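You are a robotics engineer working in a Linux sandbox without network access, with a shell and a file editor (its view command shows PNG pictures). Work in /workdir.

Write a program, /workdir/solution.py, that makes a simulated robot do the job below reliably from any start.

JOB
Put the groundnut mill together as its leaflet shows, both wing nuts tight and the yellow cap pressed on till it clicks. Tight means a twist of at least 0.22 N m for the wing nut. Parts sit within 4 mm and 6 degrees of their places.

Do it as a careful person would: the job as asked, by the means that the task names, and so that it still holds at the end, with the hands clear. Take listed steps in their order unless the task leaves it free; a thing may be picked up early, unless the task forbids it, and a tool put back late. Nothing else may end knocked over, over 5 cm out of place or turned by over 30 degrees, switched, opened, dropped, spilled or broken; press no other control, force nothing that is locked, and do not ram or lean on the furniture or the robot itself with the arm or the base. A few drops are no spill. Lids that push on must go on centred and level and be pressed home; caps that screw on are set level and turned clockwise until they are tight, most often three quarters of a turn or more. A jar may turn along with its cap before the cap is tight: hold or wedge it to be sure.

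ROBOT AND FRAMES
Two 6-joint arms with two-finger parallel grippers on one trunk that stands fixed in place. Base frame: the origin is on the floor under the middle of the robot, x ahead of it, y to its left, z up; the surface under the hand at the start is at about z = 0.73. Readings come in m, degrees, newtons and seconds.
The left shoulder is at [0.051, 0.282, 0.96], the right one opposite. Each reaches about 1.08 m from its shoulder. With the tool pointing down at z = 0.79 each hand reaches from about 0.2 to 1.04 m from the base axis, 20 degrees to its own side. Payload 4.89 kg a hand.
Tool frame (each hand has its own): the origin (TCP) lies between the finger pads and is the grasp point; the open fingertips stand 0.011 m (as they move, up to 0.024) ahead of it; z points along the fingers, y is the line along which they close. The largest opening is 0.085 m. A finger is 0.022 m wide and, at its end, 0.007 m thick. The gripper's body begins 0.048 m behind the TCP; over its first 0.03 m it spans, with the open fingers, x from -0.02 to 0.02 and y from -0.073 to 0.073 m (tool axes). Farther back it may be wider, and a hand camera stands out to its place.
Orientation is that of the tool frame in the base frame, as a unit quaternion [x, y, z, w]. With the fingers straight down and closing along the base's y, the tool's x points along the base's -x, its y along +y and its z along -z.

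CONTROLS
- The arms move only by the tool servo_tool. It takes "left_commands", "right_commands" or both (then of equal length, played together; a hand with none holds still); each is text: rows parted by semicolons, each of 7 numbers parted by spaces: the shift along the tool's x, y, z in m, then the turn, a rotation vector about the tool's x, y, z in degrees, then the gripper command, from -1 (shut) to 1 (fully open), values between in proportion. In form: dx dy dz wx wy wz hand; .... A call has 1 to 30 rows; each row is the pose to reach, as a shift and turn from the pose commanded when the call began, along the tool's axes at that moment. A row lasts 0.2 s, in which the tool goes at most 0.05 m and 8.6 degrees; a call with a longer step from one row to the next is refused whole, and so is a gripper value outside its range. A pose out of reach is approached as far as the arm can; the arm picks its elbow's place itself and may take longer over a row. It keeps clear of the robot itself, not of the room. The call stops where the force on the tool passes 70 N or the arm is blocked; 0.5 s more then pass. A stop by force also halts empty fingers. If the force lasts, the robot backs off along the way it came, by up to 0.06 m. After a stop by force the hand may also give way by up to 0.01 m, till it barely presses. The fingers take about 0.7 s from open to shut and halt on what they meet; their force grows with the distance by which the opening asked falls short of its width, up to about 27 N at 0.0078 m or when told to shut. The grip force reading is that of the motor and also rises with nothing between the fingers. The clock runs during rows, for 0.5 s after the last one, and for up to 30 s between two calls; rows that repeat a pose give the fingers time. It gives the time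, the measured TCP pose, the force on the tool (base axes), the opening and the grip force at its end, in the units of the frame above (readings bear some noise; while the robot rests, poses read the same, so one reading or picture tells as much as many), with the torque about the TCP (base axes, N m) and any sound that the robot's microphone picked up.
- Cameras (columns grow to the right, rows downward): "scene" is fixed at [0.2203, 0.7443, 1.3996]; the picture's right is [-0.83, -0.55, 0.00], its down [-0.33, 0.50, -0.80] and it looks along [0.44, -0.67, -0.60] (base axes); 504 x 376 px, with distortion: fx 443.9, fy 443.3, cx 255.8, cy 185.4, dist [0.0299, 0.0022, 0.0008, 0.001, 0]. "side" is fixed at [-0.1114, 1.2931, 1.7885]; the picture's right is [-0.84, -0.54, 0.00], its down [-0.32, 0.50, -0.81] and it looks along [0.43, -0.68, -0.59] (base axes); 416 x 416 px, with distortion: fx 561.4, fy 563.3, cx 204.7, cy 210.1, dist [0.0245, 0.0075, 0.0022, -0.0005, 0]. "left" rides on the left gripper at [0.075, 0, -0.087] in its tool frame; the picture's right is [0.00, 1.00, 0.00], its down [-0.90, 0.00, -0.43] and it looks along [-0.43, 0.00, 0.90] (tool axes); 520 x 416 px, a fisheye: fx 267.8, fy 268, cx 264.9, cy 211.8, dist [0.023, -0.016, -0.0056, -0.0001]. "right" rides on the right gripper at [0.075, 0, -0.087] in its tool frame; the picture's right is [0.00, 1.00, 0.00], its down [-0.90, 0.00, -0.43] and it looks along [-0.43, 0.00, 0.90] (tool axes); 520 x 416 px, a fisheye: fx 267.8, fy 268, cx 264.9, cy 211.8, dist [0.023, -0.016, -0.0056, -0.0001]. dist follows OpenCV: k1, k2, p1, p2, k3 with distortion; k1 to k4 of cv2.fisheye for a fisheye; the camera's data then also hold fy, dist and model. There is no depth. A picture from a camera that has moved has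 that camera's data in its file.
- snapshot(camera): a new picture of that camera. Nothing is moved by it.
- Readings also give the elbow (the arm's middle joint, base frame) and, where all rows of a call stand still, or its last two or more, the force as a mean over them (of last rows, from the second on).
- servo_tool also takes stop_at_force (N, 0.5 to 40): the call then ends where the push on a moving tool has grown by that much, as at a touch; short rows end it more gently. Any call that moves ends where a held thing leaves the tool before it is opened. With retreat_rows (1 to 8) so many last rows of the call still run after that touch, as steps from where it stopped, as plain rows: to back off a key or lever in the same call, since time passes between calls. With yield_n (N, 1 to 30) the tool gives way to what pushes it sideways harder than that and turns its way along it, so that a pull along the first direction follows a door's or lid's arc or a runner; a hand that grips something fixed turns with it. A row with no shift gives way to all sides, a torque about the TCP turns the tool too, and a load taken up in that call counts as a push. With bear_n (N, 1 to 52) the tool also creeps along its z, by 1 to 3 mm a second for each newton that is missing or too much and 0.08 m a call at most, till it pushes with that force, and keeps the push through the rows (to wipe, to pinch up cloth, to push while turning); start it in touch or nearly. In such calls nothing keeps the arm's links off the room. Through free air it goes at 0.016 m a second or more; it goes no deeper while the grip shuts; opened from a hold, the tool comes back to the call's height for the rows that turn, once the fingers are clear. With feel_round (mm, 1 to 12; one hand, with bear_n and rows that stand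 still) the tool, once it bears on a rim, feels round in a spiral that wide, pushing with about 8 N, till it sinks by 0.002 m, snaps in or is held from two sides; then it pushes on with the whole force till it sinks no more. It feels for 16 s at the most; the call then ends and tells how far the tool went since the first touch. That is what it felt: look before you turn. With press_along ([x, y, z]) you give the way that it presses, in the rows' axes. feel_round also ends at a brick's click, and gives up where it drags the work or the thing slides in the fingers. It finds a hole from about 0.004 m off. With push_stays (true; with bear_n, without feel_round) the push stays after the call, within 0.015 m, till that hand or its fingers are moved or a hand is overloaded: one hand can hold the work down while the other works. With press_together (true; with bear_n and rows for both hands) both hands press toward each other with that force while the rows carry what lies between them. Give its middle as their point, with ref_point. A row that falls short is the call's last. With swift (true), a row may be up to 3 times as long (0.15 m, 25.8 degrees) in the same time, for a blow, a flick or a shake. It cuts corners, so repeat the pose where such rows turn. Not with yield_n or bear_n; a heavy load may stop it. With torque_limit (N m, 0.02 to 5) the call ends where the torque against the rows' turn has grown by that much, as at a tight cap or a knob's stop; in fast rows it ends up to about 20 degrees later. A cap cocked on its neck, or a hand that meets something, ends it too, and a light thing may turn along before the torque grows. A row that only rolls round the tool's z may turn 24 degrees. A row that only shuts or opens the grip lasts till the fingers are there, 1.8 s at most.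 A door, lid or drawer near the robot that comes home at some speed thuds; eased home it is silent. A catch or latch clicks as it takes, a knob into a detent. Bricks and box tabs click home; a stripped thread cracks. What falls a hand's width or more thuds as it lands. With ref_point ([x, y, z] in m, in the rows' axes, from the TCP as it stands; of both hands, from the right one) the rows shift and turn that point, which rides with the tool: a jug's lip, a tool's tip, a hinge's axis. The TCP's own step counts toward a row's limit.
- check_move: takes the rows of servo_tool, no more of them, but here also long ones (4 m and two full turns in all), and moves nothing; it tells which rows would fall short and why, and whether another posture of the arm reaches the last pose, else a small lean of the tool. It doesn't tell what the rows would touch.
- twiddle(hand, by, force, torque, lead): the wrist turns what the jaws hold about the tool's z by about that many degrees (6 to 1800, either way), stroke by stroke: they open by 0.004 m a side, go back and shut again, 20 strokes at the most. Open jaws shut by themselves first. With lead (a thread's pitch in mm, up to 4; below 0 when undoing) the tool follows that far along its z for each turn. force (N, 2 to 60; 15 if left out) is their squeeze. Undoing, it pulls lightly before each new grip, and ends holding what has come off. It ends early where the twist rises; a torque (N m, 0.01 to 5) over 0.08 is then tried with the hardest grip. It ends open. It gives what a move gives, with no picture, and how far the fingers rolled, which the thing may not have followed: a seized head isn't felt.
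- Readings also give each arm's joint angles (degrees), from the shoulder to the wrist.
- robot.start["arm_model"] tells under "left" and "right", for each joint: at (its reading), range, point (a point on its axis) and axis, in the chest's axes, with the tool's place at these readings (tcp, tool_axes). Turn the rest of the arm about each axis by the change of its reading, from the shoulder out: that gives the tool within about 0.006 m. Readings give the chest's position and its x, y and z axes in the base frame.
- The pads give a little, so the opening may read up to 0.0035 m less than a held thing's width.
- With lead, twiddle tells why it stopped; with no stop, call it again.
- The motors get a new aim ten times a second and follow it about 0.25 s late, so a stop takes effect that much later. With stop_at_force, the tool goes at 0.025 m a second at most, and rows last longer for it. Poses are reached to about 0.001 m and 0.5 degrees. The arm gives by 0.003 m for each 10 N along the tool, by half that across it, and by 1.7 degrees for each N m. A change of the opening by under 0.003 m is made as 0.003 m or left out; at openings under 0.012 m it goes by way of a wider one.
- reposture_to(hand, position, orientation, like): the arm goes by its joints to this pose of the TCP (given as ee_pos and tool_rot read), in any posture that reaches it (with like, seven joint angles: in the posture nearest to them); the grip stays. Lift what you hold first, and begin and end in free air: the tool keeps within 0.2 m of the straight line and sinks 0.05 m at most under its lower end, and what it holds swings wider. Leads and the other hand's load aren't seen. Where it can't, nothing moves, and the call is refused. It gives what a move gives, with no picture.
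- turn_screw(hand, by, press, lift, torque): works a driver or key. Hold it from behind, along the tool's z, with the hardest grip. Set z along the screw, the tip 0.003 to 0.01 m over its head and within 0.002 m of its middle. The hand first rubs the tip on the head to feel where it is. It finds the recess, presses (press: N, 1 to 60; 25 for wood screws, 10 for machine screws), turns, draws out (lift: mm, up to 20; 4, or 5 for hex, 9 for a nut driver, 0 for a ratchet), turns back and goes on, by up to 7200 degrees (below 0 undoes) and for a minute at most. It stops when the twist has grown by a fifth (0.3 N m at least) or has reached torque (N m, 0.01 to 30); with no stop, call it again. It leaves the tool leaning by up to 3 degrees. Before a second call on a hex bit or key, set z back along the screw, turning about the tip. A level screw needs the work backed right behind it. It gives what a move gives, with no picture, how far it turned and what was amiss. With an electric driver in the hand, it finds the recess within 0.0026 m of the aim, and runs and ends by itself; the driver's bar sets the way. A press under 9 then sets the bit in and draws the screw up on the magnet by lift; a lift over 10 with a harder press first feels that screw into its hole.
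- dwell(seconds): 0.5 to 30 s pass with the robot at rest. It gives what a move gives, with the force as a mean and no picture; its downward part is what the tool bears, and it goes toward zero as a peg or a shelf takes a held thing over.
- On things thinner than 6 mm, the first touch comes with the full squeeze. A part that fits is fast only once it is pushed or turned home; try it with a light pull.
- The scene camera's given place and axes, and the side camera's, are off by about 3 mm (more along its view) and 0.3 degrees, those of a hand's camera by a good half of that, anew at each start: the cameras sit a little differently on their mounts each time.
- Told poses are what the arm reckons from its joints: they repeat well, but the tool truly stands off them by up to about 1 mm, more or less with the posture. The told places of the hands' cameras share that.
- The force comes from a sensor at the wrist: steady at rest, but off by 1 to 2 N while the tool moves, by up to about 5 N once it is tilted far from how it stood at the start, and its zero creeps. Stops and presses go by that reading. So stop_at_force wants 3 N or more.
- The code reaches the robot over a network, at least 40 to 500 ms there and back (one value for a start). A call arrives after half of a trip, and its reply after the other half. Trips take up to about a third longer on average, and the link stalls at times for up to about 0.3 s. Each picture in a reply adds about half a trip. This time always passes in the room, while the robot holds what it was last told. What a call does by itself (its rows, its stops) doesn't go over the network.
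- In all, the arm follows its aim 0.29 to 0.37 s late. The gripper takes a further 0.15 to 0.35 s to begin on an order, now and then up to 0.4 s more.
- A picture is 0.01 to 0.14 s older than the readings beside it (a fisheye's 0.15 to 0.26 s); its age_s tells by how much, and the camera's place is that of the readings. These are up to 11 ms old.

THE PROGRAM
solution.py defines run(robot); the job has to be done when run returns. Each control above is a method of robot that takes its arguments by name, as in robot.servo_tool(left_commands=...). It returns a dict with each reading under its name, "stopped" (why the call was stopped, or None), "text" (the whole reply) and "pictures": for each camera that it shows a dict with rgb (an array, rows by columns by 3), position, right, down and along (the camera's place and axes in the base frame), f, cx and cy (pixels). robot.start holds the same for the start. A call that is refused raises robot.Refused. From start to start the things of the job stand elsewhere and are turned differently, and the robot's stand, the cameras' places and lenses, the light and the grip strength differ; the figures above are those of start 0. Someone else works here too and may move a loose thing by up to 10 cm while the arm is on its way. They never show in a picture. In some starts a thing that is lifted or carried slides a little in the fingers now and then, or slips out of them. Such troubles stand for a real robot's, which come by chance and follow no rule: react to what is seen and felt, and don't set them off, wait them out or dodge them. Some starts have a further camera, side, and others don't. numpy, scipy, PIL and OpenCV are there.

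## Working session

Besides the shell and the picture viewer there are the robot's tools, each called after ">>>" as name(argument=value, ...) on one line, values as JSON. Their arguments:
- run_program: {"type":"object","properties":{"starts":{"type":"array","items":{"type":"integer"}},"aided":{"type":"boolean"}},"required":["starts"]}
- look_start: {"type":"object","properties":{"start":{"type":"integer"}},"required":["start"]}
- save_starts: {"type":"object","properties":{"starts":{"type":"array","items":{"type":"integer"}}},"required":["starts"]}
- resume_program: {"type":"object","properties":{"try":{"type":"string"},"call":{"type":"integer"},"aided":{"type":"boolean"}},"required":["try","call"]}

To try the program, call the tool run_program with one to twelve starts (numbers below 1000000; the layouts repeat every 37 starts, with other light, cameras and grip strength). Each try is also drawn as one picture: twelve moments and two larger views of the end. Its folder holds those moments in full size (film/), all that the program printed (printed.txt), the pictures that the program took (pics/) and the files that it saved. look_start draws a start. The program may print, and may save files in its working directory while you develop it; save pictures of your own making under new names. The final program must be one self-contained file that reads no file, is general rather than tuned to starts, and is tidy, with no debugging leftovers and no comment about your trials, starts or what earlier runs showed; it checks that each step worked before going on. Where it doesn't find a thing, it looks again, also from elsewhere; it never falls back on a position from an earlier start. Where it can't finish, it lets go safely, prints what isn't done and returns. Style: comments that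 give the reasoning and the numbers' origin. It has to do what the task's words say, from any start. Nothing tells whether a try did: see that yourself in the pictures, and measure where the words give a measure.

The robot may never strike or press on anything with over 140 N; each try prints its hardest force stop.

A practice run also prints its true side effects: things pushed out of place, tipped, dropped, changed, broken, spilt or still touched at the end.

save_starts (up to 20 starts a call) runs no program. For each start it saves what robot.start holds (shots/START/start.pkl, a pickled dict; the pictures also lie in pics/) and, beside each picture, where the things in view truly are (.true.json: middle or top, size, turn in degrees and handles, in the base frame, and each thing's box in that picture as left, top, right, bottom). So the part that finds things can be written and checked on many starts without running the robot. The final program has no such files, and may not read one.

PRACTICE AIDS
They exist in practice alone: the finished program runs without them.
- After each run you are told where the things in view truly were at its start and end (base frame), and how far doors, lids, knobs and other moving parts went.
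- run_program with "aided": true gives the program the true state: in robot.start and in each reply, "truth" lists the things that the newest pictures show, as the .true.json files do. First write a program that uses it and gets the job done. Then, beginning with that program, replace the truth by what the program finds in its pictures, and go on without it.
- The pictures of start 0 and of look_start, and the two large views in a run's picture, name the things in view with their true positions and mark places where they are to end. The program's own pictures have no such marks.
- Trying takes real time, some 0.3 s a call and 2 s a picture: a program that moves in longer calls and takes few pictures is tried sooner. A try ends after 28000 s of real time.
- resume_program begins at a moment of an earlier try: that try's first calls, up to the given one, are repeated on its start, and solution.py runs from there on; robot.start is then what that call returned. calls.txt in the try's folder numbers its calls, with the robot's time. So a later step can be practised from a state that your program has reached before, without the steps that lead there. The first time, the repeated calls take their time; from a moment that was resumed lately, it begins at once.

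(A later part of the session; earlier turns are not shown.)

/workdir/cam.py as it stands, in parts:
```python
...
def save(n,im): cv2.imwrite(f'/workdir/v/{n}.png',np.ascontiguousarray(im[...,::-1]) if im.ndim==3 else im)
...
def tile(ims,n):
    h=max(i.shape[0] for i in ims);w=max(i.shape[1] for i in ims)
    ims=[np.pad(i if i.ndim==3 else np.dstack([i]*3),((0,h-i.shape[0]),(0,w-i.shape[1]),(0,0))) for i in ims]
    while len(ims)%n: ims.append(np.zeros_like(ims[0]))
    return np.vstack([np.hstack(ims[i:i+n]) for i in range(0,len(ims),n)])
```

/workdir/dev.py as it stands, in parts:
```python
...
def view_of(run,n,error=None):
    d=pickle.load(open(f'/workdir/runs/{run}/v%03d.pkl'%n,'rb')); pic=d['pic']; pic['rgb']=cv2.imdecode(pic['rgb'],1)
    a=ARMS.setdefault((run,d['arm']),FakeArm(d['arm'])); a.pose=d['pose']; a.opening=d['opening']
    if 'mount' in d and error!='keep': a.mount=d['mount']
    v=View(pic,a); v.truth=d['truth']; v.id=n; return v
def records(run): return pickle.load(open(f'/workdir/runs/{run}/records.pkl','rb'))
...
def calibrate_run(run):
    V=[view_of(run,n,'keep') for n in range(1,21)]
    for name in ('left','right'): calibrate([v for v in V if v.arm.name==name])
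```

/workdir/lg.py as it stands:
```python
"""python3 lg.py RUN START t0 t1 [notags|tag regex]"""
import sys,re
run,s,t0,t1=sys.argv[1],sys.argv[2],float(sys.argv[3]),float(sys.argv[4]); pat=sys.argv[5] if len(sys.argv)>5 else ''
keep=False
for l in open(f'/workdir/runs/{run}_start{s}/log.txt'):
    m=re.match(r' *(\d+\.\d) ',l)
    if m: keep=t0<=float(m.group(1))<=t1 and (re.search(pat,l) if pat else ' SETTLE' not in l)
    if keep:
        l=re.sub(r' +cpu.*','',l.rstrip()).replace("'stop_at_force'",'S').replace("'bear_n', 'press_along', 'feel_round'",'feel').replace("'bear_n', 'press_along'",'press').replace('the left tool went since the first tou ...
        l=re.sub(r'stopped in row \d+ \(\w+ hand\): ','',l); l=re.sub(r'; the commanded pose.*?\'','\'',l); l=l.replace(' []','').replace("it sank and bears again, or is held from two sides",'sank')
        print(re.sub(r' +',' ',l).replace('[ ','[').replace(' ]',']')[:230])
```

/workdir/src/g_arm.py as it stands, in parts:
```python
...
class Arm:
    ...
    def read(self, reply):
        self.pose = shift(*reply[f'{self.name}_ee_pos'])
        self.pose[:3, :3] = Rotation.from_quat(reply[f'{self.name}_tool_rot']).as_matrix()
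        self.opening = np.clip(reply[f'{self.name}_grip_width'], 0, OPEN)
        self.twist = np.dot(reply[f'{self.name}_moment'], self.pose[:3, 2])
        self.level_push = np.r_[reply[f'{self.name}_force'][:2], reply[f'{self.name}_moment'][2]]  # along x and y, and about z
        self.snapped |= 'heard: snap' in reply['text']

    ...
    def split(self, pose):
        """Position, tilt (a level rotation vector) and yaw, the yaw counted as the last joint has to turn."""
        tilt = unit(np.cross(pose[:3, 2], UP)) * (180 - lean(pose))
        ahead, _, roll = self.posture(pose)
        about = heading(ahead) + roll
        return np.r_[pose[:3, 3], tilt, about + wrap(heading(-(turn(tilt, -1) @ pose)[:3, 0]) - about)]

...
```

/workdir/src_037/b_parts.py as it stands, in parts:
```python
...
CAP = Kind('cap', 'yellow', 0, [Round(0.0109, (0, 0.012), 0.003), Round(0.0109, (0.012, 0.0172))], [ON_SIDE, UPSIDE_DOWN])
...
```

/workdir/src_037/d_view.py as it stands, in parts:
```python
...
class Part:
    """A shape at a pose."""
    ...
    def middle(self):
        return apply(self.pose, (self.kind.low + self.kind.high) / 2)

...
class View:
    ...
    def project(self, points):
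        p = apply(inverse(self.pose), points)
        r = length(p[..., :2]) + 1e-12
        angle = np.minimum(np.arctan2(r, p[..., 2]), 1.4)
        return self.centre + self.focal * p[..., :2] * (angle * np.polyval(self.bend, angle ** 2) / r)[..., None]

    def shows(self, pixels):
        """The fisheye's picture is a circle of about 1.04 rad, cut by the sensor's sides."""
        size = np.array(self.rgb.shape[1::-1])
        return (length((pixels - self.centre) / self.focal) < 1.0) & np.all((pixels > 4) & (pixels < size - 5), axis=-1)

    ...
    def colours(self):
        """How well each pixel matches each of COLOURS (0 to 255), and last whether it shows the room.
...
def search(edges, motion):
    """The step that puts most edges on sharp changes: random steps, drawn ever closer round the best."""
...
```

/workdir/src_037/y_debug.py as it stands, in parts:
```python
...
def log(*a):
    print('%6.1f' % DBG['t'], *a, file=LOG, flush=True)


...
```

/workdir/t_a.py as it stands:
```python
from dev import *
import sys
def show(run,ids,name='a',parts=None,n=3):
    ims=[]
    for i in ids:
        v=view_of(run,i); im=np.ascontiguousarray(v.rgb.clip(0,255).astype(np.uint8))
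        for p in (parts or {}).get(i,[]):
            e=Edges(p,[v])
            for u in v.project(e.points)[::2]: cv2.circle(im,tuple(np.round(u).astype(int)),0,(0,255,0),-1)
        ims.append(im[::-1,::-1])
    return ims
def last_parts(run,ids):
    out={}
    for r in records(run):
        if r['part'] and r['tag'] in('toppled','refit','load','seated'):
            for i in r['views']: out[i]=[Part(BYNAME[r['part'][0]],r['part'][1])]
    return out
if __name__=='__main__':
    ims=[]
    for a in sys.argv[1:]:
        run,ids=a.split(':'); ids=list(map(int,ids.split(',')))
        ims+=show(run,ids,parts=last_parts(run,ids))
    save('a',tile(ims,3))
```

```bash
cd /workdir; cat > t_423.py <<'EOF'
from dev import *
run='043_start423'
V=[view_of(run,n) for n in range(1,25)]
calibrate_run(run)
P=np.array([0.819,-0.248,0.739])
ims=[]
for v in V[14::1]:
    u=v.project(P[None])[0]
    if not v.shows(u[None])[0]: continue
    s=3.;M=np.array([[s,0,150-s*u[0]],[0,s,150-s*u[1]]])
    im=cv2.warpAffine(v.rgb,M,(300,300),flags=cv2.INTER_CUBIC).clip(0,255).astype(np.uint8)
    c=cv2.warpAffine(v.colours[...,3],M,(300,300))
    ims+=[im[::-1,::-1],np.dstack([c]*3)[::-1,::-1]]
    print(v.id,v.arm.wood)
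save('a',tile(ims[:16],4))
EOF
python3 t_423.py
```

```text
15 [213.3744 172.1498 146.998 ]
16 [199.9966 159.9424 136.6036]
17 [198.919  147.6438 125.8413]
18 [200.482  138.9625 122.5486]
19 [202.9771 162.5354 139.9176]
21 [186.8707 125.2438 106.7882]
22 [202.6462 139.4959 119.4554]
23 [208.6261 164.2535 141.6861]
24 [198.7101 154.0087 134.2087]
```

View /workdir/v/a.png

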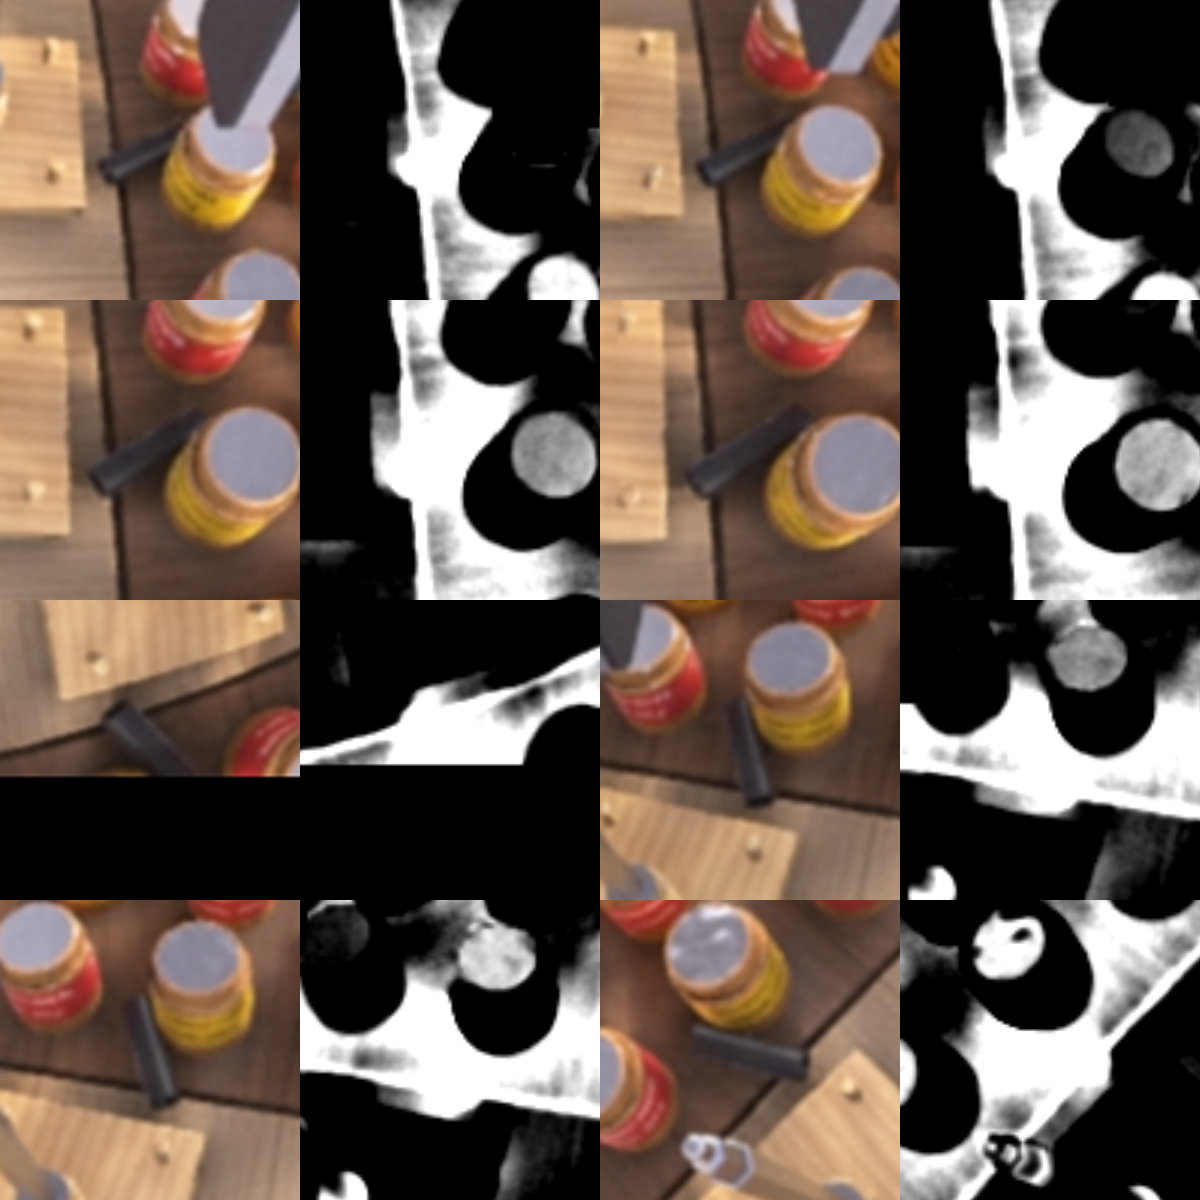

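```bash
cd /workdir; python3 lg.py 043 426 440 900 'PLAN|REFIT|RETRY|STEP|FOUND|plate|bridge' | cut -c1-200 | head -60; echo; grep -A19 FOUND runs/043_start427/log.txt | head -42 | cut -c1-140
```

```text
 451.4 REFIT spindle [0.7576 0.133 0.8514] sup 0.38 moved [-0.3 0.1 0.] rot [0. 0. 0.4] ERR [-0.4 -0. -0.6] yaw 4.1 tilt 0/0.0 [51, 52]
 451.4 STEP 192 advance 6 spacer
 451.4 PLAN spacer [0.7245 -0.1578 0.7619] left cost 0.0/0.6 tilt 0->0 roll 32->29 rise 0.058 goal [0.7672 0.2017 0.744]
 460.1 REFIT spacer [0.7244 -0.158 0.7619] sup 0.52 moved [-0. -0.3 0.] rot [0. 0. 0.] ERR [-0.6 -0. -0.1] tilt 0/0.0 [53]
 500.0 REFIT spindle [0.7577 0.1323 0.8514] sup 0.36 moved [-0.5 -0.6 0.] rot [0. 0. 0.6] ERR [-0.3 -0.7 -0.6] yaw 4.6 tilt 0/0.0 [55, 56]
 500.0 STEP 211 advance 7 plate
 500.0 PLAN plate [0.6234 0.0819 0.7356] left cost 2.0/5.8 tilt 30->30 roll -61->84 rise 0.047 goal [0.7588 0.1342 0.808]
 508.1 REFIT plate [0.6214 0.0838 0.7356] sup 0.04 moved [-2.1 2. 0.] rot [0. 0. 0.3] ERR [34.4 -72.2 -0.4] yaw 0.7 tilt 0/0.0 [57]
 508.1 RETRY why the plate is not where it was
 508.1 STEP 214 recover 7 plate
 591.0 FOUND
 base [0.7575 0.1339 0.8232] lean 0 ERR [-0.5 0.9 0.2] yaw -0.1 tilt 0/0.0
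 bush [0.7583 0.1335 0.7667] lean 0 ERR [0.3 0.5 -0.3] tilt 0/0.0
 pan [0.7575 0.1339 0.7609] lean 0 ERR [-0.5 1.9 -0.1] tilt 0/0.0
 spindle [0.7564 0.1319 0.8514] lean 0 ERR [-1.6 -1.1 -0.6] yaw 5.2 tilt 0/0.0
 burr [0.7572 0.1332 0.7985] lean 0 ERR [-0.8 0.2 0.5] yaw 2.7 tilt 0/0.0
 worm [0.7573 0.1325 0.8262] lean 0 ERR [-0.7 -0.5 0.2] yaw 0.2 tilt 0/0.0
 spacer [0.749 0.0664 0.7759] lean 0 ERR [0. 0.4 -0.1] tilt 0/0.0
 spacer [0.766 0.2013 0.7759] lean 0 ERR [-1. 0.3 -0.1] tilt 0/0.0
 bridge [0.5309 0.1361 0.7356] lean 0 ERR [-2.1 -0.9 -0.4] yaw 0.7 tilt 0/0.0
 hopper [0.6547 0.3011 0.7599] lean 0 ERR [-1.3 -0.9 -0.1] tilt 0/0.0
 crank [0.663 -0.0763 0.759] lean 0 ERR [-0. -0.3 0.] yaw -0.5 tilt 0/0.0
 cap [0.5837 -0.1751 0.7386] lean 0
 wing nut [0.5704 -0.1131 0.7387] lean 0 ERR [-0.6 -0.1 -0.3] yaw -0.5 tilt 0/0.0
 wing nut [0.5501 -0.0587 0.7387] lean 0 ERR [-0.9 -0.7 -0.3] yaw 0.8 tilt 0/0.0
 spacer [0.9019 -0.1887 0.7619] lean 0 ERR [-0.1 -0.7 -0.1] tilt 0/0.0
 spacer [0.6519 -0.2163 0.7619] lean 0 ERR [-1.1 -0.3 -0.1] tilt 0/0.0
 plate [0.5858 0.1553 0.7356] lean 0 ERR [-1.2 -0.7 -0.4] yaw 0.3 tilt 0/0.0
 holder [0.8055 -0.1438 0.75] lean 0
 hemmed
 591.0 STEP 266 advance 7 plate
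 591.0 PLAN hopper [0.6547 0.3011 0.7599] right cost 2.0/7.3 tilt 30->30 roll -30->-9 rise 0.000 goal [0.72 -0.025 0.73]
 610.6 REFIT hopper [0.6557 0.302 0.7599] sup 0.74 moved [0.9 0.9 0.] rot [0. 0. 0.] ERR [-0.3 -0. -0.1] tilt 0/0.0 [82]
 630.4 STEP 277 advance 7 plate
 630.4 RETRY why there is no way to take the plate
 630.4 STEP 277 recover 7 plate
 711.5 FOUND
 base [0.7578 0.1336 0.8232] lean 0 ERR [-0.2 0.6 0.2] yaw -0.2 tilt 0/0.0
 bush [0.7586 0.1332 0.7667] lean 0 ERR [0.6 0.2 -0.3] tilt 0/0.0
 pan [0.7578 0.1336 0.7609] lean 0 ERR [-0.2 1.6 -0.1] tilt 0/0.0
 spindle [0.7567 0.1317 0.8514] lean 0 ERR [-1.3 -1.3 -0.6] yaw 5.2 tilt 0/0.0
 burr [0.7575 0.1329 0.7985] lean 0 ERR [-0.5 -0.1 0.5] yaw 2.7 tilt 0/0.0
 worm [0.7576 0.1322 0.8262] lean 0 ERR [-0.4 -0.8 0.2] yaw 0.2 tilt 0/0.0
 spacer [0.7493 0.0661 0.7759] lean 0 ERR [0.3 0.1 -0.1] tilt 0/0.0
 spacer [0.7663 0.201 0.7759] lean 0 ERR [-0.7 0. -0.1] tilt 0/0.0
 bridge [0.5309 0.1361 0.7356] lean 0 ERR [-2.1 -0.9 -0.4] yaw 0.7 tilt 0/0.0
 crank [0.663 -0.0763 0.759] lean 0 ERR [-0. -0.3 0.] yaw -0.5 tilt 0/0.0
 cap [0.5837 -0.1751 0.7386] lean 0
 wing nut [0.5704 -0.1131 0.7387] lean 0 ERR [-0.6 -0.1 -0.3] yaw -0.5 tilt 0/0.0
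 wing nut [0.5501 -0.0587 0.7387] lean 0 ERR [-0.9 -0.7 -0.3] yaw 0.8 tilt 0/0.0
 spacer [0.9019 -0.1887 0.7619] lean 0 ERR [-0.1 -0.7 -0.1] tilt 0/0.0
 spacer [0.6519 -0.2163 0.7619] lean 0 ERR [-1.1 -0.3 -0.1] tilt 0/0.0
 plate [0.5858 0.1553 0.7356] lean 0 ERR [-1.2 -0.7 -0.4] yaw 0.3 tilt 0/0.0
 hopper [0.7238 -0.0274 0.7599] lean 0 ERR [-0.2 -0.4 -0.1] tilt 0/0.0
 holder [0.8055 -0.1438 0.75] lean 0
 hemmed
 711.5 STEP 329 advance 7 plate
 711.5 RETRY why there is no way to take the plate
 711.5 STEP 329 recover 7 plate
 801.3 FOUND

  92.8 FOUND 
          base [0.855  0.0524 0.8232] lean 0 ERR [-0.   0.4  0.2] yaw 0.1 tilt 0/0.0
          plate [0.731  0.0764 0.7356] lean 0 ERR [-1.   1.4 -0.4] yaw 0.1 tilt 0/0.0
          bridge [0.6371 0.0243 0.7356] lean 0 ERR [-0.9  0.3 -0.4] yaw 0.0 tilt 0/0.0
          hopper [0.7417 0.337  0.7599] lean 0 ERR [-1.3 -0.  -0.1] tilt 0/0.0
          pan [0.9421 0.2501 0.7469] lean 0 ERR [-0.9  1.1 -0.1] tilt 0/0.0
          burr [0.6202 0.2142 0.7372] lean 0 ERR [-0.8  0.2  0.2] yaw -0.6 tilt 0/0.0
          crank [ 0.7047 -0.1211  0.759 ] lean 0 ERR [-0.3  0.9  0. ] yaw -0.1 tilt 0/0.0
          worm [ 0.7467 -0.0466  0.7492] lean 0 ERR [-0.3  0.4 -0.8] yaw -0.2 tilt 0/0.0
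          bush [0.8386 0.2137 0.7477] lean 0 ERR [-1.4  0.7 -0.3] tilt 0/0.0
          cap [ 0.7846 -0.1983  0.7386] lean 0 
          wing nut [ 0.6361 -0.1538  0.7387] lean 0 ERR [ 0.1  0.2 -0.3] yaw -0.8 tilt 0/0.0
          wing nut [ 0.7571 -0.1532  0.7387] lean 0 ERR [-0.9  0.8 -0.3] yaw -2.2 tilt 0/0.0
          spacer [1.0079 0.0235 0.7619] lean 0 ERR [ 0.9  0.5 -0.1] tilt 0/0.0
          spacer [ 0.7533 -0.0988  0.7619] lean 0 ERR [-0.7  0.2 -0.1] tilt 0/0.0
          spacer [0.706  0.0878 0.7739] lean 0 ERR [ 0.   0.8 -0.1] tilt 0/0.0
          spacer [ 0.8955 -0.0897  0.7739] lean 0 ERR [ 0.5  0.3 -0.1] tilt 0/0.0
          hemmed [('spacer', array([ 0.895, -0.09 ,  0.774]))]  cpu 26
  92.8 STEP 54 advance 0 bush
  92.8 PLAN bush [0.8386 0.2137 0.7477] left cost 0.7/0.7 tilt 0->0 roll 35->39 rise 0.000 goal [0.855  0.0524 0.749 ]  cpu 27
--
 326.1 FOUND 
          base [0.8547 0.0522 0.8232] lean 0 ERR [-0.3  0.2  0.2] yaw 0.0 tilt 0/0.0
          bush [0.8551 0.0525 0.7667] lean 0 ERR [ 0.1  0.5 -0.3] tilt 0/0.0
          pan [0.8547 0.0522 0.7609] lean 0 ERR [-0.3  1.2 -0.1] tilt 0/0.0
          plate [0.731  0.0764 0.7356] lean 0 ERR [-1.   1.4 -0.4] yaw 0.1 tilt 0/0.0
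          bridge [0.6371 0.0243 0.7356] lean 0 ERR [-0.9  0.3 -0.4] yaw 0.0 tilt 0/0.0
          hopper [0.7417 0.337  0.7599] lean 0 ERR [-1.3 -0.  -0.1] tilt 0/0.0
          burr [0.6202 0.2142 0.7372] lean 0 ERR [-0.8  0.2  0.2] yaw -0.6 tilt 0/0.0
          crank [ 0.7047 -0.1211  0.759 ] lean 0 ERR [-0.3  0.9  0. ] yaw -0.1 tilt 0/0.0
          worm [ 0.7467 -0.0466  0.7492] lean 0 ERR [-0.3  0.4 -0.8] yaw -0.2 tilt 0/0.0
          cap [ 0.7846 -0.1983  0.7386] lean 0 
          wing nut [ 0.6361 -0.1538  0.7387] lean 0 ERR [ 0.1  0.2 -0.3] yaw -0.8 tilt 0/0.0
          wing nut [ 0.7571 -0.1532  0.7387] lean 0 ERR [-0.9  0.8 -0.3] yaw -2.2 tilt 0/0.0
          spacer [1.0079 0.0235 0.7619] lean 0 ERR [ 0.9  0.5 -0.1] tilt 0/0.0
          spacer [ 0.7533 -0.0988  0.7619] lean 0 ERR [-0.7  0.2 -0.1] tilt 0/0.0
          spacer [0.706  0.0878 0.7739] lean 0 ERR [ 0.   0.8 -0.1] tilt 0/0.0
          spacer [ 0.8949 -0.0895  0.7739] lean 0 ERR [-0.1  0.5 -0.1] tilt 0/0.0
          hemmed [('spacer', array([1.008, 0.023, 0.762])), ('spacer', array([ 0.895, -0.09 ,  0.774]))]  cpu 57
 326.1 STEP 158 advance 2 spindle
 326.1 PLAN spacer [1.0079 0.0235 0.7619] left cost 3.7/6.3 tilt 30->30 roll -15->-26 rise 0.000 goal [0.81  0.215 0.73 ]  cpu 58
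--
```

View /workdir/runs/043_start426/film.png

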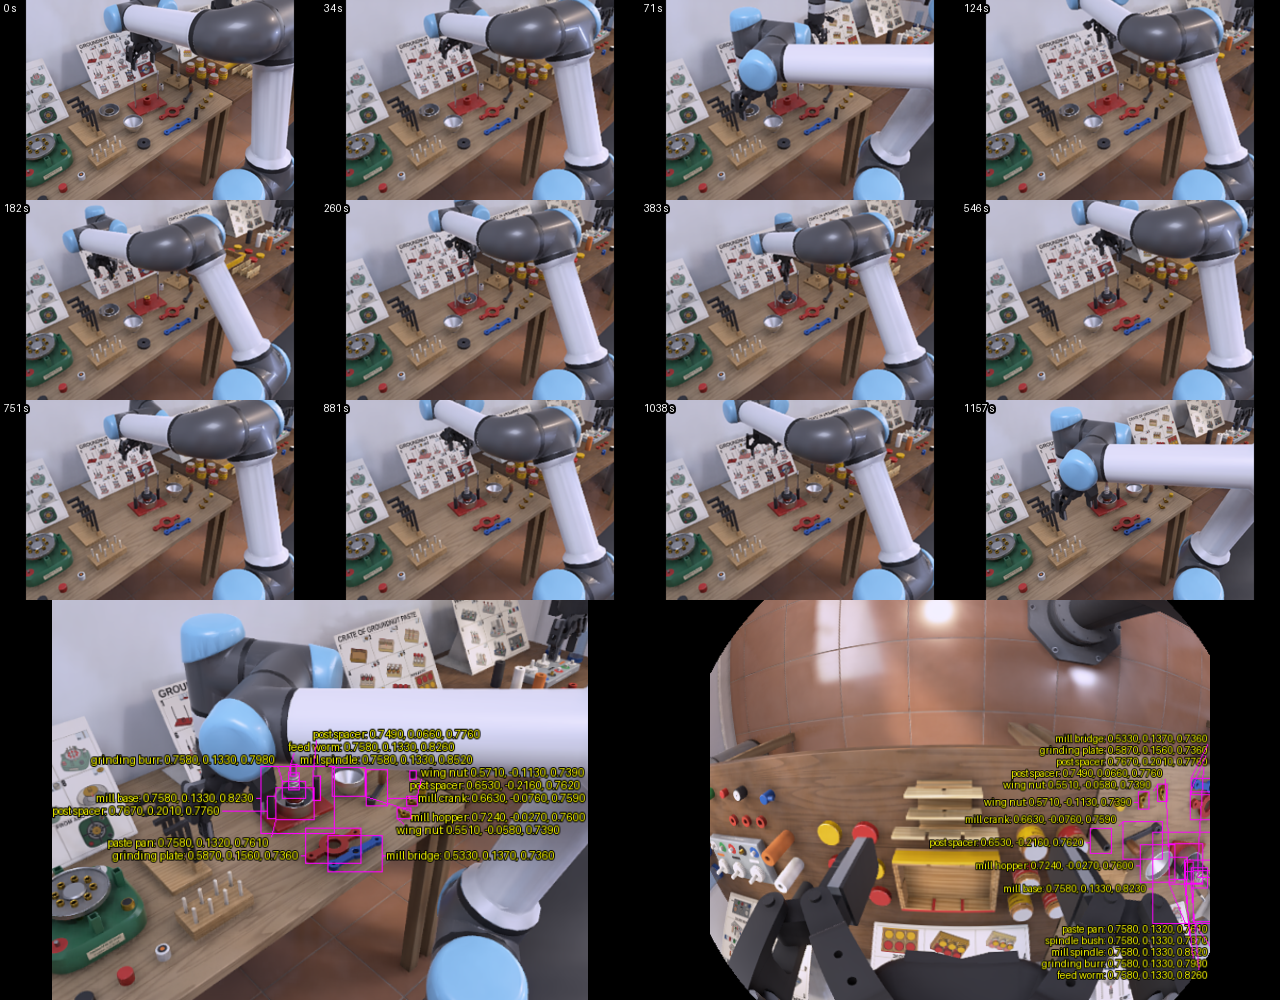

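```bash
cd /workdir; python3 lg.py 043 429 1800 2200 | cut -c1-190 | grep -v "lean 0 ERR" | head -90
```

```text
1800.0 . 779 l 4 [0.5925 -0.0786 0.7746] roll 26.1 tilt 0.3 w 0.0256 F [1.7, 0.8, -1.4] tw 0.01
1806.4 . 780 l 28 [0.7588 0.0654 0.9961] roll 11.2 tilt 0.1 w 0.0256 F [2.3, 0.0, -1.4] tw 0.01
1807.8 . 781 l 3 [0.7603 0.0644 0.994] roll 11.2 tilt 0.1 w 0.0256 F [2.1, -0.1, -1.5] tw 0.01
1807.8 LOAD crank [0.7561 0.0229 0.991] sup 0.52 moved [0. -0. -0.8] rot [0. 0.4 0.1] ERR [-0.9 -0.1 1.] yaw -0.6 tilt 0/0.6 why 0.52 [185]
1807.8 TARGET base [0.7588 0.0649 0.8232] sup 0.55 moved [-0.4 -0.1 0.] rot [0. 0. -0.5] ERR [-0.2 -1.1 0.2] yaw -0.6 tilt 0/0.0 [185]
1810.2 . 783 l 6 [0.7598 0.0647 0.9924] roll 11.9 tilt 0.6 w 0.0256 F [1.8, 0.2, -1.4] tw -0.01
1812.3 . 784 l 7 [0.7588 0.0647 0.9778] roll 11.5 tilt 0.6 w 0.0256 F [2.3, 0.1, -1.7] tw 0.00 [S]
1815.0 . 785 l 11 [0.7598 0.0646 0.9577] roll 11.5 tilt 0.6 w 0.0256 F [1.8, 0.0, 0.1] tw -0.01 [S] ['F']
1815.0 LOWERED foot 0.1956 through 0.197
1816.8 . 786 l 5 [0.7593 0.0647 0.9576] roll 21.8 tilt 0.5 w 0.0256 F [2.0, 0.3, -0.1] tw 0.01
1818.6 . 787 l 5 [0.7599 0.0648 0.9577] roll 8.2 tilt 0.8 w 0.0256 F [0.8, -0.1, -0.2] tw -0.01
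1820.2 . 788 l 4 [0.7601 0.0642 0.9577] roll 14.5 tilt 0.5 w 0.0256 F [1.4, 1.1, 0.1] tw 0.01
1822.2 . 789 l 4 [0.7601 0.0642 0.9577] roll 14.5 tilt 0.5 w 0.0382 F [1.9, 0.2, -0.2] tw -0.01
1823.5 . 790 l 3 [0.7602 0.0642 0.9828] roll 14.5 tilt 0.5 w 0.0382 F [1.5, 0.9, -0.8] tw 0.01
1825.4 . 791 l 5 [0.76 0.0642 1.027] roll 14.5 tilt 0.5 w 0.0382 F [2.1, 1.0, 0.0] tw -0.00
1829.8 . 792 l 14 [0.7593 0.0651 1.0268] roll 84.9 tilt 0.3 w 0.0850 F [1.6, 0.3, -0.1] tw -0.00
1833.1 . 794 l 11 [0.759 0.0651 1.0269] roll -95.0 tilt 0.4 w 0.0850 F [1.7, 0.3, -0.7] tw -0.00
1833.1 MILL base [0.7593 0.0648 0.8232] sup 0.39 moved [0.1 -0.2 0.] rot [0. 0. -0.4] ERR [0.3 -1.2 0.2] yaw -0.5 tilt 0/0.0 [186, 187]
1833.1 REFIT spindle [0.7595 0.0635 0.8514] sup 0.41 moved [-0.1 -0.9 0.] rot [0. 0. -0.3] ERR [-0.5 -1.5 -0.6] yaw -0.2 tilt 0/0.0 [186, 187]
1833.1 SEATED crank [0.7572 0.0217 0.954] sup 0.41 moved [0. -0.1 1.] rot [0. 0. 0.1] ERR [0.2 0.7 2.] yaw -0.1 tilt 3/0.0 colour 0.9026 [186, 187]
1833.1 SEATED crank [0.7558 0.0205 0.9536] sup 0.43 moved [-1.3 -1.3 0.6] rot [2.7 -3. -0.2] ERR [-1.2 -0.5 1.6] yaw -0.4 tilt 3/4.1 colour 0.9134 [186, 187]
1833.1 STEP 795 advance 15 cap
1833.1 PLAN cap [0.4673 0.0399 0.7386] left cost 0.0/0.0 tilt 0->0 roll -106->-106 rise 0.000 goal [0.7595 0.0635 0.946]
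1840.4 . 796 l 20 [0.4678 0.0403 1.0284] roll -106.0 tilt 0.3 w 0.0338 F [1.4, 0.2, -0.5] tw 0.00
1843.6 . 797 l 12 [0.4678 0.039 0.7922] roll -105.8 tilt 0.2 w 0.0338 F [1.5, 0.1, 0.2] tw 0.01
1843.6 REFIT cap [0.4681 0.0405 0.7386] sup 0.62 moved [0.8 0.6 0.] rot [0. 0. 0.] [188]
1846.0 . 799 l 6 [0.4682 0.0408 0.7915] roll -106.0 tilt 0.2 w 0.0338 F [1.8, -0.2, 0.1] tw -0.00
1848.5 . 800 l 9 [0.4676 0.0403 0.7573] roll -105.9 tilt 0.4 w 0.0338 F [1.4, 0.6, 0.2] tw 0.01 [S]
1850.7 . 801 l 4 [0.4676 0.0403 0.7573] roll -105.9 tilt 0.4 w 0.0223 F [1.4, 0.5, -0.1] tw 0.01
1852.4 . 802 l 4 [0.4676 0.0403 0.7691] roll -105.9 tilt 0.4 w 0.0223 F [1.3, 0.0, -0.5] tw -0.01
1858.6 . 803 l 27 [0.7584 0.0615 0.9917] roll -106.0 tilt 0.3 w 0.0216 F [0.8, 0.7, 0.4] tw 0.01
1859.7 . 804 l 3 [0.7597 0.0637 0.9881] roll -106.2 tilt 0.1 w 0.0000 F [1.4, 0.1, 0.5] tw -0.00 ['the held thing left the tool']
1861.8 . 805 l 4 [0.7599 0.0638 0.9878] roll -106.2 tilt 0.3 w 0.0360 F [2.0, 0.3, 0.0] tw 0.01 ['heard: thud']
1861.8 RETRY why the cap slipped out of the fingers
1861.8 STEP 805 recover 15 cap
1863.9 . 806 l 6 [0.7596 0.0637 1.0501] roll -106.2 tilt 0.3 w 0.0360 F [1.6, 0.8, -1.1] tw 0.01
1869.7 . 807 l 22 [0.6537 0.4725 1.0495] roll -18.2 tilt 0.2 w 0.0850 F [1.5, -0.8, 0.8] tw 0.00
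1871.4 . 809 l 3 [0.6933 0.473 1.0496] roll -17.1 tilt 0.3 w 0.0850 F [1.9, 0.5, 0.1] tw -0.00
1874.3 . 811 l 9 [0.7937 0.4528 1.0506] roll -14.0 tilt 14.8 w 0.0850 F [0.5, 0.4, -0.5] tw 0.01
1876.0 . 813 l 3 [0.833 0.4533 1.0498] roll -12.6 tilt 15.3 w 0.0850 F [0.7, 0.1, 0.1] tw 0.02
1880.1 . 815 l 15 [0.7335 0.3524 1.0502] roll 74.0 tilt 0.2 w 0.0850 F [2.2, 0.4, -0.3] tw 0.01
1881.8 . 817 l 3 [0.773 0.3538 1.0503] roll 74.5 tilt 0.3 w 0.0850 F [2.0, 0.4, -0.9] tw 0.01
1885.6 . 819 l 13 [0.8139 0.2121 1.0501] roll 155.9 tilt 0.2 w 0.0850 F [1.5, 0.6, -0.2] tw 0.00
1887.3 . 821 l 3 [0.8537 0.2126 1.0502] roll 155.0 tilt 0.3 w 0.0850 F [1.2, 0.6, -0.4] tw 0.01
1893.2 . 823 l 24 [0.7732 0.173 1.0507] roll 9.4 tilt 14.8 w 0.0850 F [1.2, 1.0, -0.1] tw 0.00
1895.1 . 825 l 4 [0.8129 0.1731 1.0496] roll 8.5 tilt 15.2 w 0.0850 F [1.0, -0.3, -0.7] tw 0.02
1899.2 . 827 l 15 [0.7336 0.1115 1.0503] roll -65.6 tilt 0.3 w 0.0850 F [2.3, 0.7, 0.1] tw 0.00
1901.0 . 829 l 3 [0.774 0.1132 1.0497] roll -66.6 tilt 0.3 w 0.0850 F [2.0, -0.1, -0.7] tw -0.00
1905.1 . 831 l 15 [0.6336 0.1534 1.0502] roll 12.3 tilt 0.2 w 0.0850 F [2.4, -0.3, -0.5] tw 0.00
1906.8 . 833 l 3 [0.6733 0.1522 1.05] roll 12.2 tilt 0.3 w 0.0850 F [2.0, 0.8, -0.1] tw -0.01
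1909.0 . 835 l 5 [0.6729 0.1522 1.0797] roll 12.2 tilt 0.3 w 0.0850 F [1.3, -0.2, -0.1] tw 0.01
1914.0 . 836 l 21 [0.4493 0.4995 1.0817] roll -31.2 tilt 0.1 w 0.0850 F [1.3, -0.7, -0.7] tw 0.00
1919.0 . 837 r 21 [0.6535 -0.1468 1.0798] roll -13.1 tilt 0.1 w 0.0850 F [-0.6, -0.6, 0.3] tw -0.00
1920.6 . 838 r 4 [0.654 -0.1478 1.0504] roll -12.4 tilt 0.4 w 0.0850 F [-1.1, -0.7, 0.1] tw -0.02
1922.3 . 840 r 3 [0.6931 -0.1474 1.0492] roll -12.3 tilt 0.3 w 0.0850 F [-0.6, -0.7, 0.3] tw -0.01
1925.2 . 842 r 9 [0.7937 -0.1765 1.0503] roll -9.0 tilt 14.8 w 0.0850 F [-0.6, -0.6, 0.0] tw -0.03
1926.9 . 844 r 3 [0.8332 -0.1776 1.0493] roll -8.0 tilt 15.1 w 0.0850 F [-0.4, -0.4, 0.0] tw -0.02
1931.0 . 846 r 15 [0.7226 -0.0368 1.0509] roll 60.0 tilt 0.3 w 0.0850 F [-0.7, -0.8, 0.4] tw -0.01
1932.9 . 848 r 4 [0.7633 -0.0376 1.0491] roll 61.1 tilt 0.1 w 0.0850 F [-1.0, -0.6, 0.0] tw -0.02
1939.1 . 850 r 25 [0.7142 -0.157 1.05] roll -90.7 tilt 0.3 w 0.0850 F [-0.9, -0.2, 0.6] tw -0.01
1940.8 . 852 r 3 [0.7533 -0.1573 1.0504] roll -90.8 tilt 0.3 w 0.0850 F [-0.9, -0.6, 0.5] tw 0.00
1944.3 . 854 r 12 [0.7682 -0.1374 1.0502] roll -151.3 tilt 0.5 w 0.0850 F [-0.9, -0.7, 0.3] tw -0.02
1946.2 . 856 r 4 [0.8078 -0.1381 1.0508] roll -150.8 tilt 0.2 w 0.0850 F [-1.0, -0.5, 0.4] tw -0.01
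1946.2 SURVEY [189, 190, 191, 192]
1946.2 MILL base [0.7586 0.0659 0.8232] sup 0.44 moved [-0.6 1.1 0.] rot [0. 0. 0.3] ERR [-0.4 -0.1 0.2] yaw -0.3 tilt 0/0.0 [197, 199, 195, 211]
1946.2 FOUND
 cap [0.8031 -0.0082 0.7506] lean 0
 holder [0.8013 -0.1184 0.75] lean 0
 hemmed
1946.2 STEP 857 advance 15 cap
1946.2 PLAN cap [0.8031 -0.0082 0.7506] right cost 2.8/4.8 tilt 30->30 roll 111->102 rise 0.000 goal [0.7588 0.0646 0.946]
1957.2 . 858 r 15 [0.7599 0.0667 1.0496] roll -85.4 tilt 0.4 w 0.0850 F [-0.7, -1.3, 0.2] tw -0.02
1958.6 . 859 r 3 [0.7588 0.0667 1.0274] roll -84.9 tilt 0.1 w 0.0850 F [-0.7, -0.6, 0.8] tw -0.03
1961.9 . 861 r 11 [0.7588 0.0659 1.0274] roll 95.0 tilt 0.1 w 0.0850 F [-0.6, -0.4, 0.2] tw -0.01
1961.9 MILL base [0.7592 0.0663 0.8232] sup 0.38 moved [0.5 0.4 0.] rot [0. 0. -0.2] ERR [0.2 0.3 0.2] yaw -0.5 tilt 0/0.0 [213, 214]
1961.9 REFIT spindle [0.7595 0.0643 0.8514] sup 0.47 moved [0.1 -0.7 0.] rot [0. 0. -0.6] ERR [-0.5 -0.7 -0.6] yaw -0.7 tilt 0/0.0 [213, 214]
1961.9 PLAN cap [0.8031 -0.0082 0.7506] right cost 2.9/4.9 tilt 30->30 roll 111->101 rise 0.000 goal [0.7595 0.0643 0.946]
1966.8 . 863 r 14 [0.807 -0.0131 1.0277] roll 110.9 tilt 30.0 w 0.0335 F [-2.2, 0.6, 2.4] tw 0.07
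1969.8 . 864 r 11 [0.8045 -0.0138 0.8057] roll 111.1 tilt 30.1 w 0.0335 F [-2.2, 0.5, 2.5] tw 0.05
1969.8 REFIT cap [0.8011 -0.0065 0.7506] sup 0.49 moved [-2. 1.8 0.] rot [0. 0. 0.] [215]
1972.1 . 866 r 6 [0.8047 -0.0116 0.8056] roll 111.0 tilt 30.0 w 0.0335 F [-2.4, 0.2, 2.7] tw 0.04
1974.7 . 867 r 9 [0.804 -0.0119 0.7712] roll 110.9 tilt 30.1 w 0.0335 F [-2.4, 0.6, 2.7] tw 0.05 [S]
1976.9 . 868 r 4 [0.804 -0.0118 0.7713] roll 110.9 tilt 30.1 w 0.0220 F [-2.2, 0.5, 2.9] tw 0.06
1980.3 . 869 r 13 [0.8029 -0.0117 1.008] roll 110.9 tilt 30.1 w 0.0220 F [-2.5, 0.2, 2.3] tw 0.08
1983.9 . 870 r 14 [0.7624 0.059 0.9932] roll 100.9 tilt 30.0 w 0.0220 F [-2.0, 0.4, 2.7] tw 0.06
1985.3 . 871 r 3 [0.7627 0.0592 0.9901] roll 100.3 tilt 30.1 w 0.0220 F [-2.3, 0.3, 2.9] tw 0.06
1985.3 LOAD cap [0.7603 0.0642 0.9712] sup 0.58 moved [-0.5 -0.1 -1.8] rot [-0. -0.3 0.] why 0.59 [216]
1985.3 TARGET base [0.7599 0.0655 0.8232] sup 0.40 moved [0.7 -0.8 0.] rot [0. 0. 0.1] ERR [0.9 -0.5 0.2] yaw -0.4 tilt 0/0.0 [216]
1987.7 . 873 r 6 [0.7622 0.059 0.9874] roll 101.1 tilt 30.1 w 0.0220 F [-2.2, 0.3, 2.7] tw 0.05
1989.4 . 874 r 8 [0.7621 0.0592 0.9796] roll 100.8 tilt 29.6 w 0.0220 F [-2.1, 0.3, 4.0] tw 0.05 [S] ['F']
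```

```bash
cd /workdir; python3 lg.py 043 430 370 400 | cut -c1-220; for f in runs/0[34]*/log.txt; do grep -B2 "slipped out" $f | grep -E "^ *[0-9.]+ +\. " | head -0; done; python3 - <<'EOF'
import glob,re
for f in sorted(glob.glob('/workdir/runs/0[234]*/log.txt')):
    L=open(f).read().split('\n'); t_grip=None
    for k,l in enumerate(L):
        if 'REFIT' in l and 'moved' in l: last=k
        if 'RETRY' in l and 'slipped' in l:
            seg=L[last+1:k]
            print(f.split('/')[-2], l.split('the ')[1].split(' slipped')[0], 'calls', len(seg), 'times', [round(float(s.split()[0])-float(L[last].split()[0]),1) for s in seg][-8:], [re.search(r'\[([^\]]*)\]',s).group(1).split()[-1] for s in seg if ' . ' in s][-6:])
EOF
```

```text
 373.2 . 150 l 21 [0.7185 0.5329 0.9985] roll -38.8 tilt 14.7 w 0.0364 F [0.3, -0.7, -0.6] tw 0.01
 376.1 . 151 l 10 [0.7198 0.5333 0.8137] roll -38.8 tilt 14.9 w 0.0364 F [-0.1, -0.2, 0.5] tw -0.00
 376.1 REFIT worm [0.7228 0.5334 0.7492] sup 0.66 moved [1. 1.3 0.] rot [0. 0. -22.8] ERR [0.8 -0.6 -0.8] yaw 1.4 tilt 0/0.0 [46]
 376.1 PLAN worm [0.7228 0.5334 0.7492] left cost 3.5/5.1 tilt 15->15 roll -15->10 rise 0.050 goal [0.807 0.1795 0.806]
 379.7 . 153 l 8 [0.7198 0.5332 0.9142] roll -38.7 tilt 14.9 w 0.0364 F [0.5, 0.0, -0.4] tw 0.01
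 382.5 . 154 l 9 [0.7198 0.5338 0.8138] roll -14.8 tilt 15.1 w 0.0364 F [0.2, 0.1, 0.9] tw 0.01
 382.5 REFIT worm [0.7231 0.5341 0.7492] sup 0.66 moved [0.3 0.7 0.] rot [0. 0. -1.] ERR [1.1 0.1 -0.8] yaw 0.4 tilt 0/0.0 [47]
 385.3 . 156 l 6 [0.72 0.5337 0.8138] roll -15.7 tilt 15.1 w 0.0364 F [1.1, -0.4, 0.1] tw -0.01
 388.1 . 157 l 9 [0.7201 0.5334 0.779] roll -15.7 tilt 15.1 w 0.0364 F [0.6, 0.1, 0.4] tw 0.01 [S]
 390.5 . 158 l 4 [0.7201 0.5334 0.7792] roll -15.7 tilt 15.1 w 0.0245 F [0.9, 0.3, 0.6] tw 0.01
 392.6 . 159 l 5 [0.721 0.5334 0.8184] roll -15.6 tilt 15.1 w 0.0245 F [0.3, 0.1, -0.3] tw 0.02
 395.8 . 160 l 29 [0.7639 0.3461 0.8519] roll -1.0 tilt 14.8 w 0.0000 F [0.6, 0.1, 0.0] tw 0.00 ['the held thing left the tool']
 398.0 . 161 l 4 [0.764 0.3457 0.8518] roll -1.0 tilt 14.8 w 0.0382 F [0.7, 0.7, 0.2] tw 0.01
 398.0 RETRY why the worm slipped out of the fingers
 398.0 STEP 161 recover 4 wormTraceback (most recent call last):
  File "<stdin>", line 7, in <module>
NameError: name 'last' is not defined. Did you mean: 'list'?
```

```bash
cd /workdir; python3 lg.py 043 429 1989 2030 | cut -c1-150 | head -20;  python3 lg.py 043 429 2100 3400 'PLAN|RETRY|cap |TOPPLED' | cut -c1-150 | grep -v LOAD | head -40; python3 t_a.py 043_start429:188,215,216
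```

```text
1989.4 . 874 r 8 [0.7621 0.0592 0.9796] roll 100.8 tilt 29.6 w 0.0220 F [-2.1, 0.3, 4.0] tw 0.05 [S] ['F']
1989.4 LOWERED foot 0.222 through 0.219
2006.8 . 875 r 3 [0.7626 0.0593 0.9795] roll 100.4 tilt 29.9 w 0.0220 F [-2.8, 0.4, 10.6] tw 0.07 [feel] ['went: [0.0007, -0.0001, 0.0]']
2008.0 . 876 r 6 [0.7626 0.0596 0.9797] roll 100.5 tilt 29.9 w 0.0220 F [-2.2, 0.3, 4.1] tw 0.05 [S] ['F']
2009.0 . 877 r 1 [0.763 0.0586 0.9816] roll 100.6 tilt 29.9 w 0.0220 F [-1.7, 0.4, 1.9] tw 0.07
2010.4 . 878 r 3 [0.763 0.0588 0.9817] roll 100.6 tilt 29.9 w 0.0220 F [-1.8, 0.4, 2.2] tw 0.06
2011.9 . 879 r 7 [0.7631 0.0588 0.9796] roll 100.6 tilt 29.9 w 0.0220 F [-1.8, -0.1, 3.4] tw 0.05 [S] ['F']
2011.9 LOWERED foot 0.2221 through 0.219
2029.3 . 880 r 3 [0.7632 0.0585 0.9793] roll 100.4 tilt 29.9 w 0.0220 F [-2.4, 0.6, 10.8] tw 0.05 [feel] ['went: [0.0, -0.0005, 0.0]']
2176.6 RETRY why the cap does not go in
2209.4 SEATED cap [0.759 0.066 0.9511] sup 0.14 moved [-0.7 1.9 -3.5] rot [0. 0. 0.] colour 0.0 [220, 221]
2209.4 SEATED cap [0.7597 0.0652 0.9619] sup 0.12 moved [-0.1 1.1 7.3] rot [1.2 2.2 -0.] colour 0.0 [220, 221]
2291.3 PLAN cap [0.8011 -0.0065 0.7506] right cost 5.6/7.6 tilt 30->30 roll 111->101 rise 0.000 goal [0.7594 0.0641 0.946]
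2316.2 PLAN cap [0.8011 -0.0065 0.7506] right cost 4.9/6.9 tilt 30->30 roll 111->101 rise 0.000 goal [0.7595 0.064 0.946]
2336.1 REFIT cap [0.8002 -0.0058 0.7506] sup 0.48 moved [-1. 0.6 0.] rot [0. 0. 0.] [248]
2542.8 RETRY why the cap does not go in
2577.7 SEATED cap [0.76 0.0652 0.9542] sup 0.12 moved [0.3 0.6 -0.4] rot [0. 0. 0.] colour 0.0 [253, 254]
2577.7 SEATED cap [0.7598 0.0659 0.9622] sup 0.13 moved [0.1 1.3 7.6] rot [1.3 1.8 -0.] colour 0.0 [253, 254]
2660.2 RETRY why there is no way to take the cap
2747.5 PLAN cap [0.8002 -0.0058 0.7506] right cost 6.1/8.1 tilt 30->30 roll 111->101 rise 0.000 goal [0.7587 0.0638 0.946]
2761.7 PLAN cap [0.8002 -0.0058 0.7506] right cost 5.8/7.9 tilt 30->30 roll 111->101 rise 0.000 goal [0.7598 0.0646 0.946]
2776.8 REFIT cap [0.7992 -0.0048 0.7506] sup 0.47 moved [-1. 1. 0.] rot [0. 0. 0.] [305]
2983.4 RETRY why the cap does not go in
2999.4 RETRY why the right hand met something
3006.9 SEATED cap [0.7604 0.0654 0.9541] sup 0.12 moved [0.6 0.7 -0.5] rot [0. 0. 0.] colour 0.0 [310, 311]
3006.9 SEATED cap [0.7604 0.0649 0.9607] sup 0.12 moved [0.6 0.2 6.1] rot [-0.4 0.2 -0.] colour 0.0 [310, 311]
3089.1 PLAN cap [0.8011 -0.0057 0.7506] right cost 7.8/9.9 tilt 30->30 roll 111->101 rise 0.000 goal [0.7592 0.0641 0.946]
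3115.0 PLAN cap [0.8011 -0.0057 0.7506] right cost 5.6/7.6 tilt 30->30 roll 111->102 rise 0.000 goal [0.7598 0.0644 0.946]
3135.1 REFIT cap [0.7993 -0.0036 0.7506] sup 0.49 moved [-1.8 2.1 0.] rot [0. 0. 0.] [338]
3341.5 RETRY why the cap does not go in
3357.7 RETRY why the right hand met something
```

```bash
cd /workdir; cat > t_cap.py <<'EOF'
from dev import *
run='043_start429'
R=records(run); ims=[]
for r in R:
    if r['part'] and r['part'][0]=='cap' and r['tag']=='refit':
        v=view_of(run,r['views'][0]); p=Part(CAP,r['part'][1])
        u=v.project(p.middle[None])[0]; s=6.;M=np.array([[s,0,200-s*u[0]],[0,s,200-s*u[1]]])
        ims.append(cv2.warpAffine(v.rgb,M,(400,400),flags=cv2.INTER_CUBIC).clip(0,255).astype(np.uint8)[::-1,::-1])
for n in (213,214,197,209):
    v=view_of(run,n); u=v.project(p.middle[None])[0]; s=6.;M=np.array([[s,0,200-s*u[0]],[0,s,200-s*u[1]]])
    ims.append(cv2.warpAffine(v.rgb,M,(400,400),flags=cv2.INTER_CUBIC).clip(0,255).astype(np.uint8)[::-1,::-1])
save('a',tile(ims,3))
EOF
python3 t_cap.py
```

```text
(no output)
```

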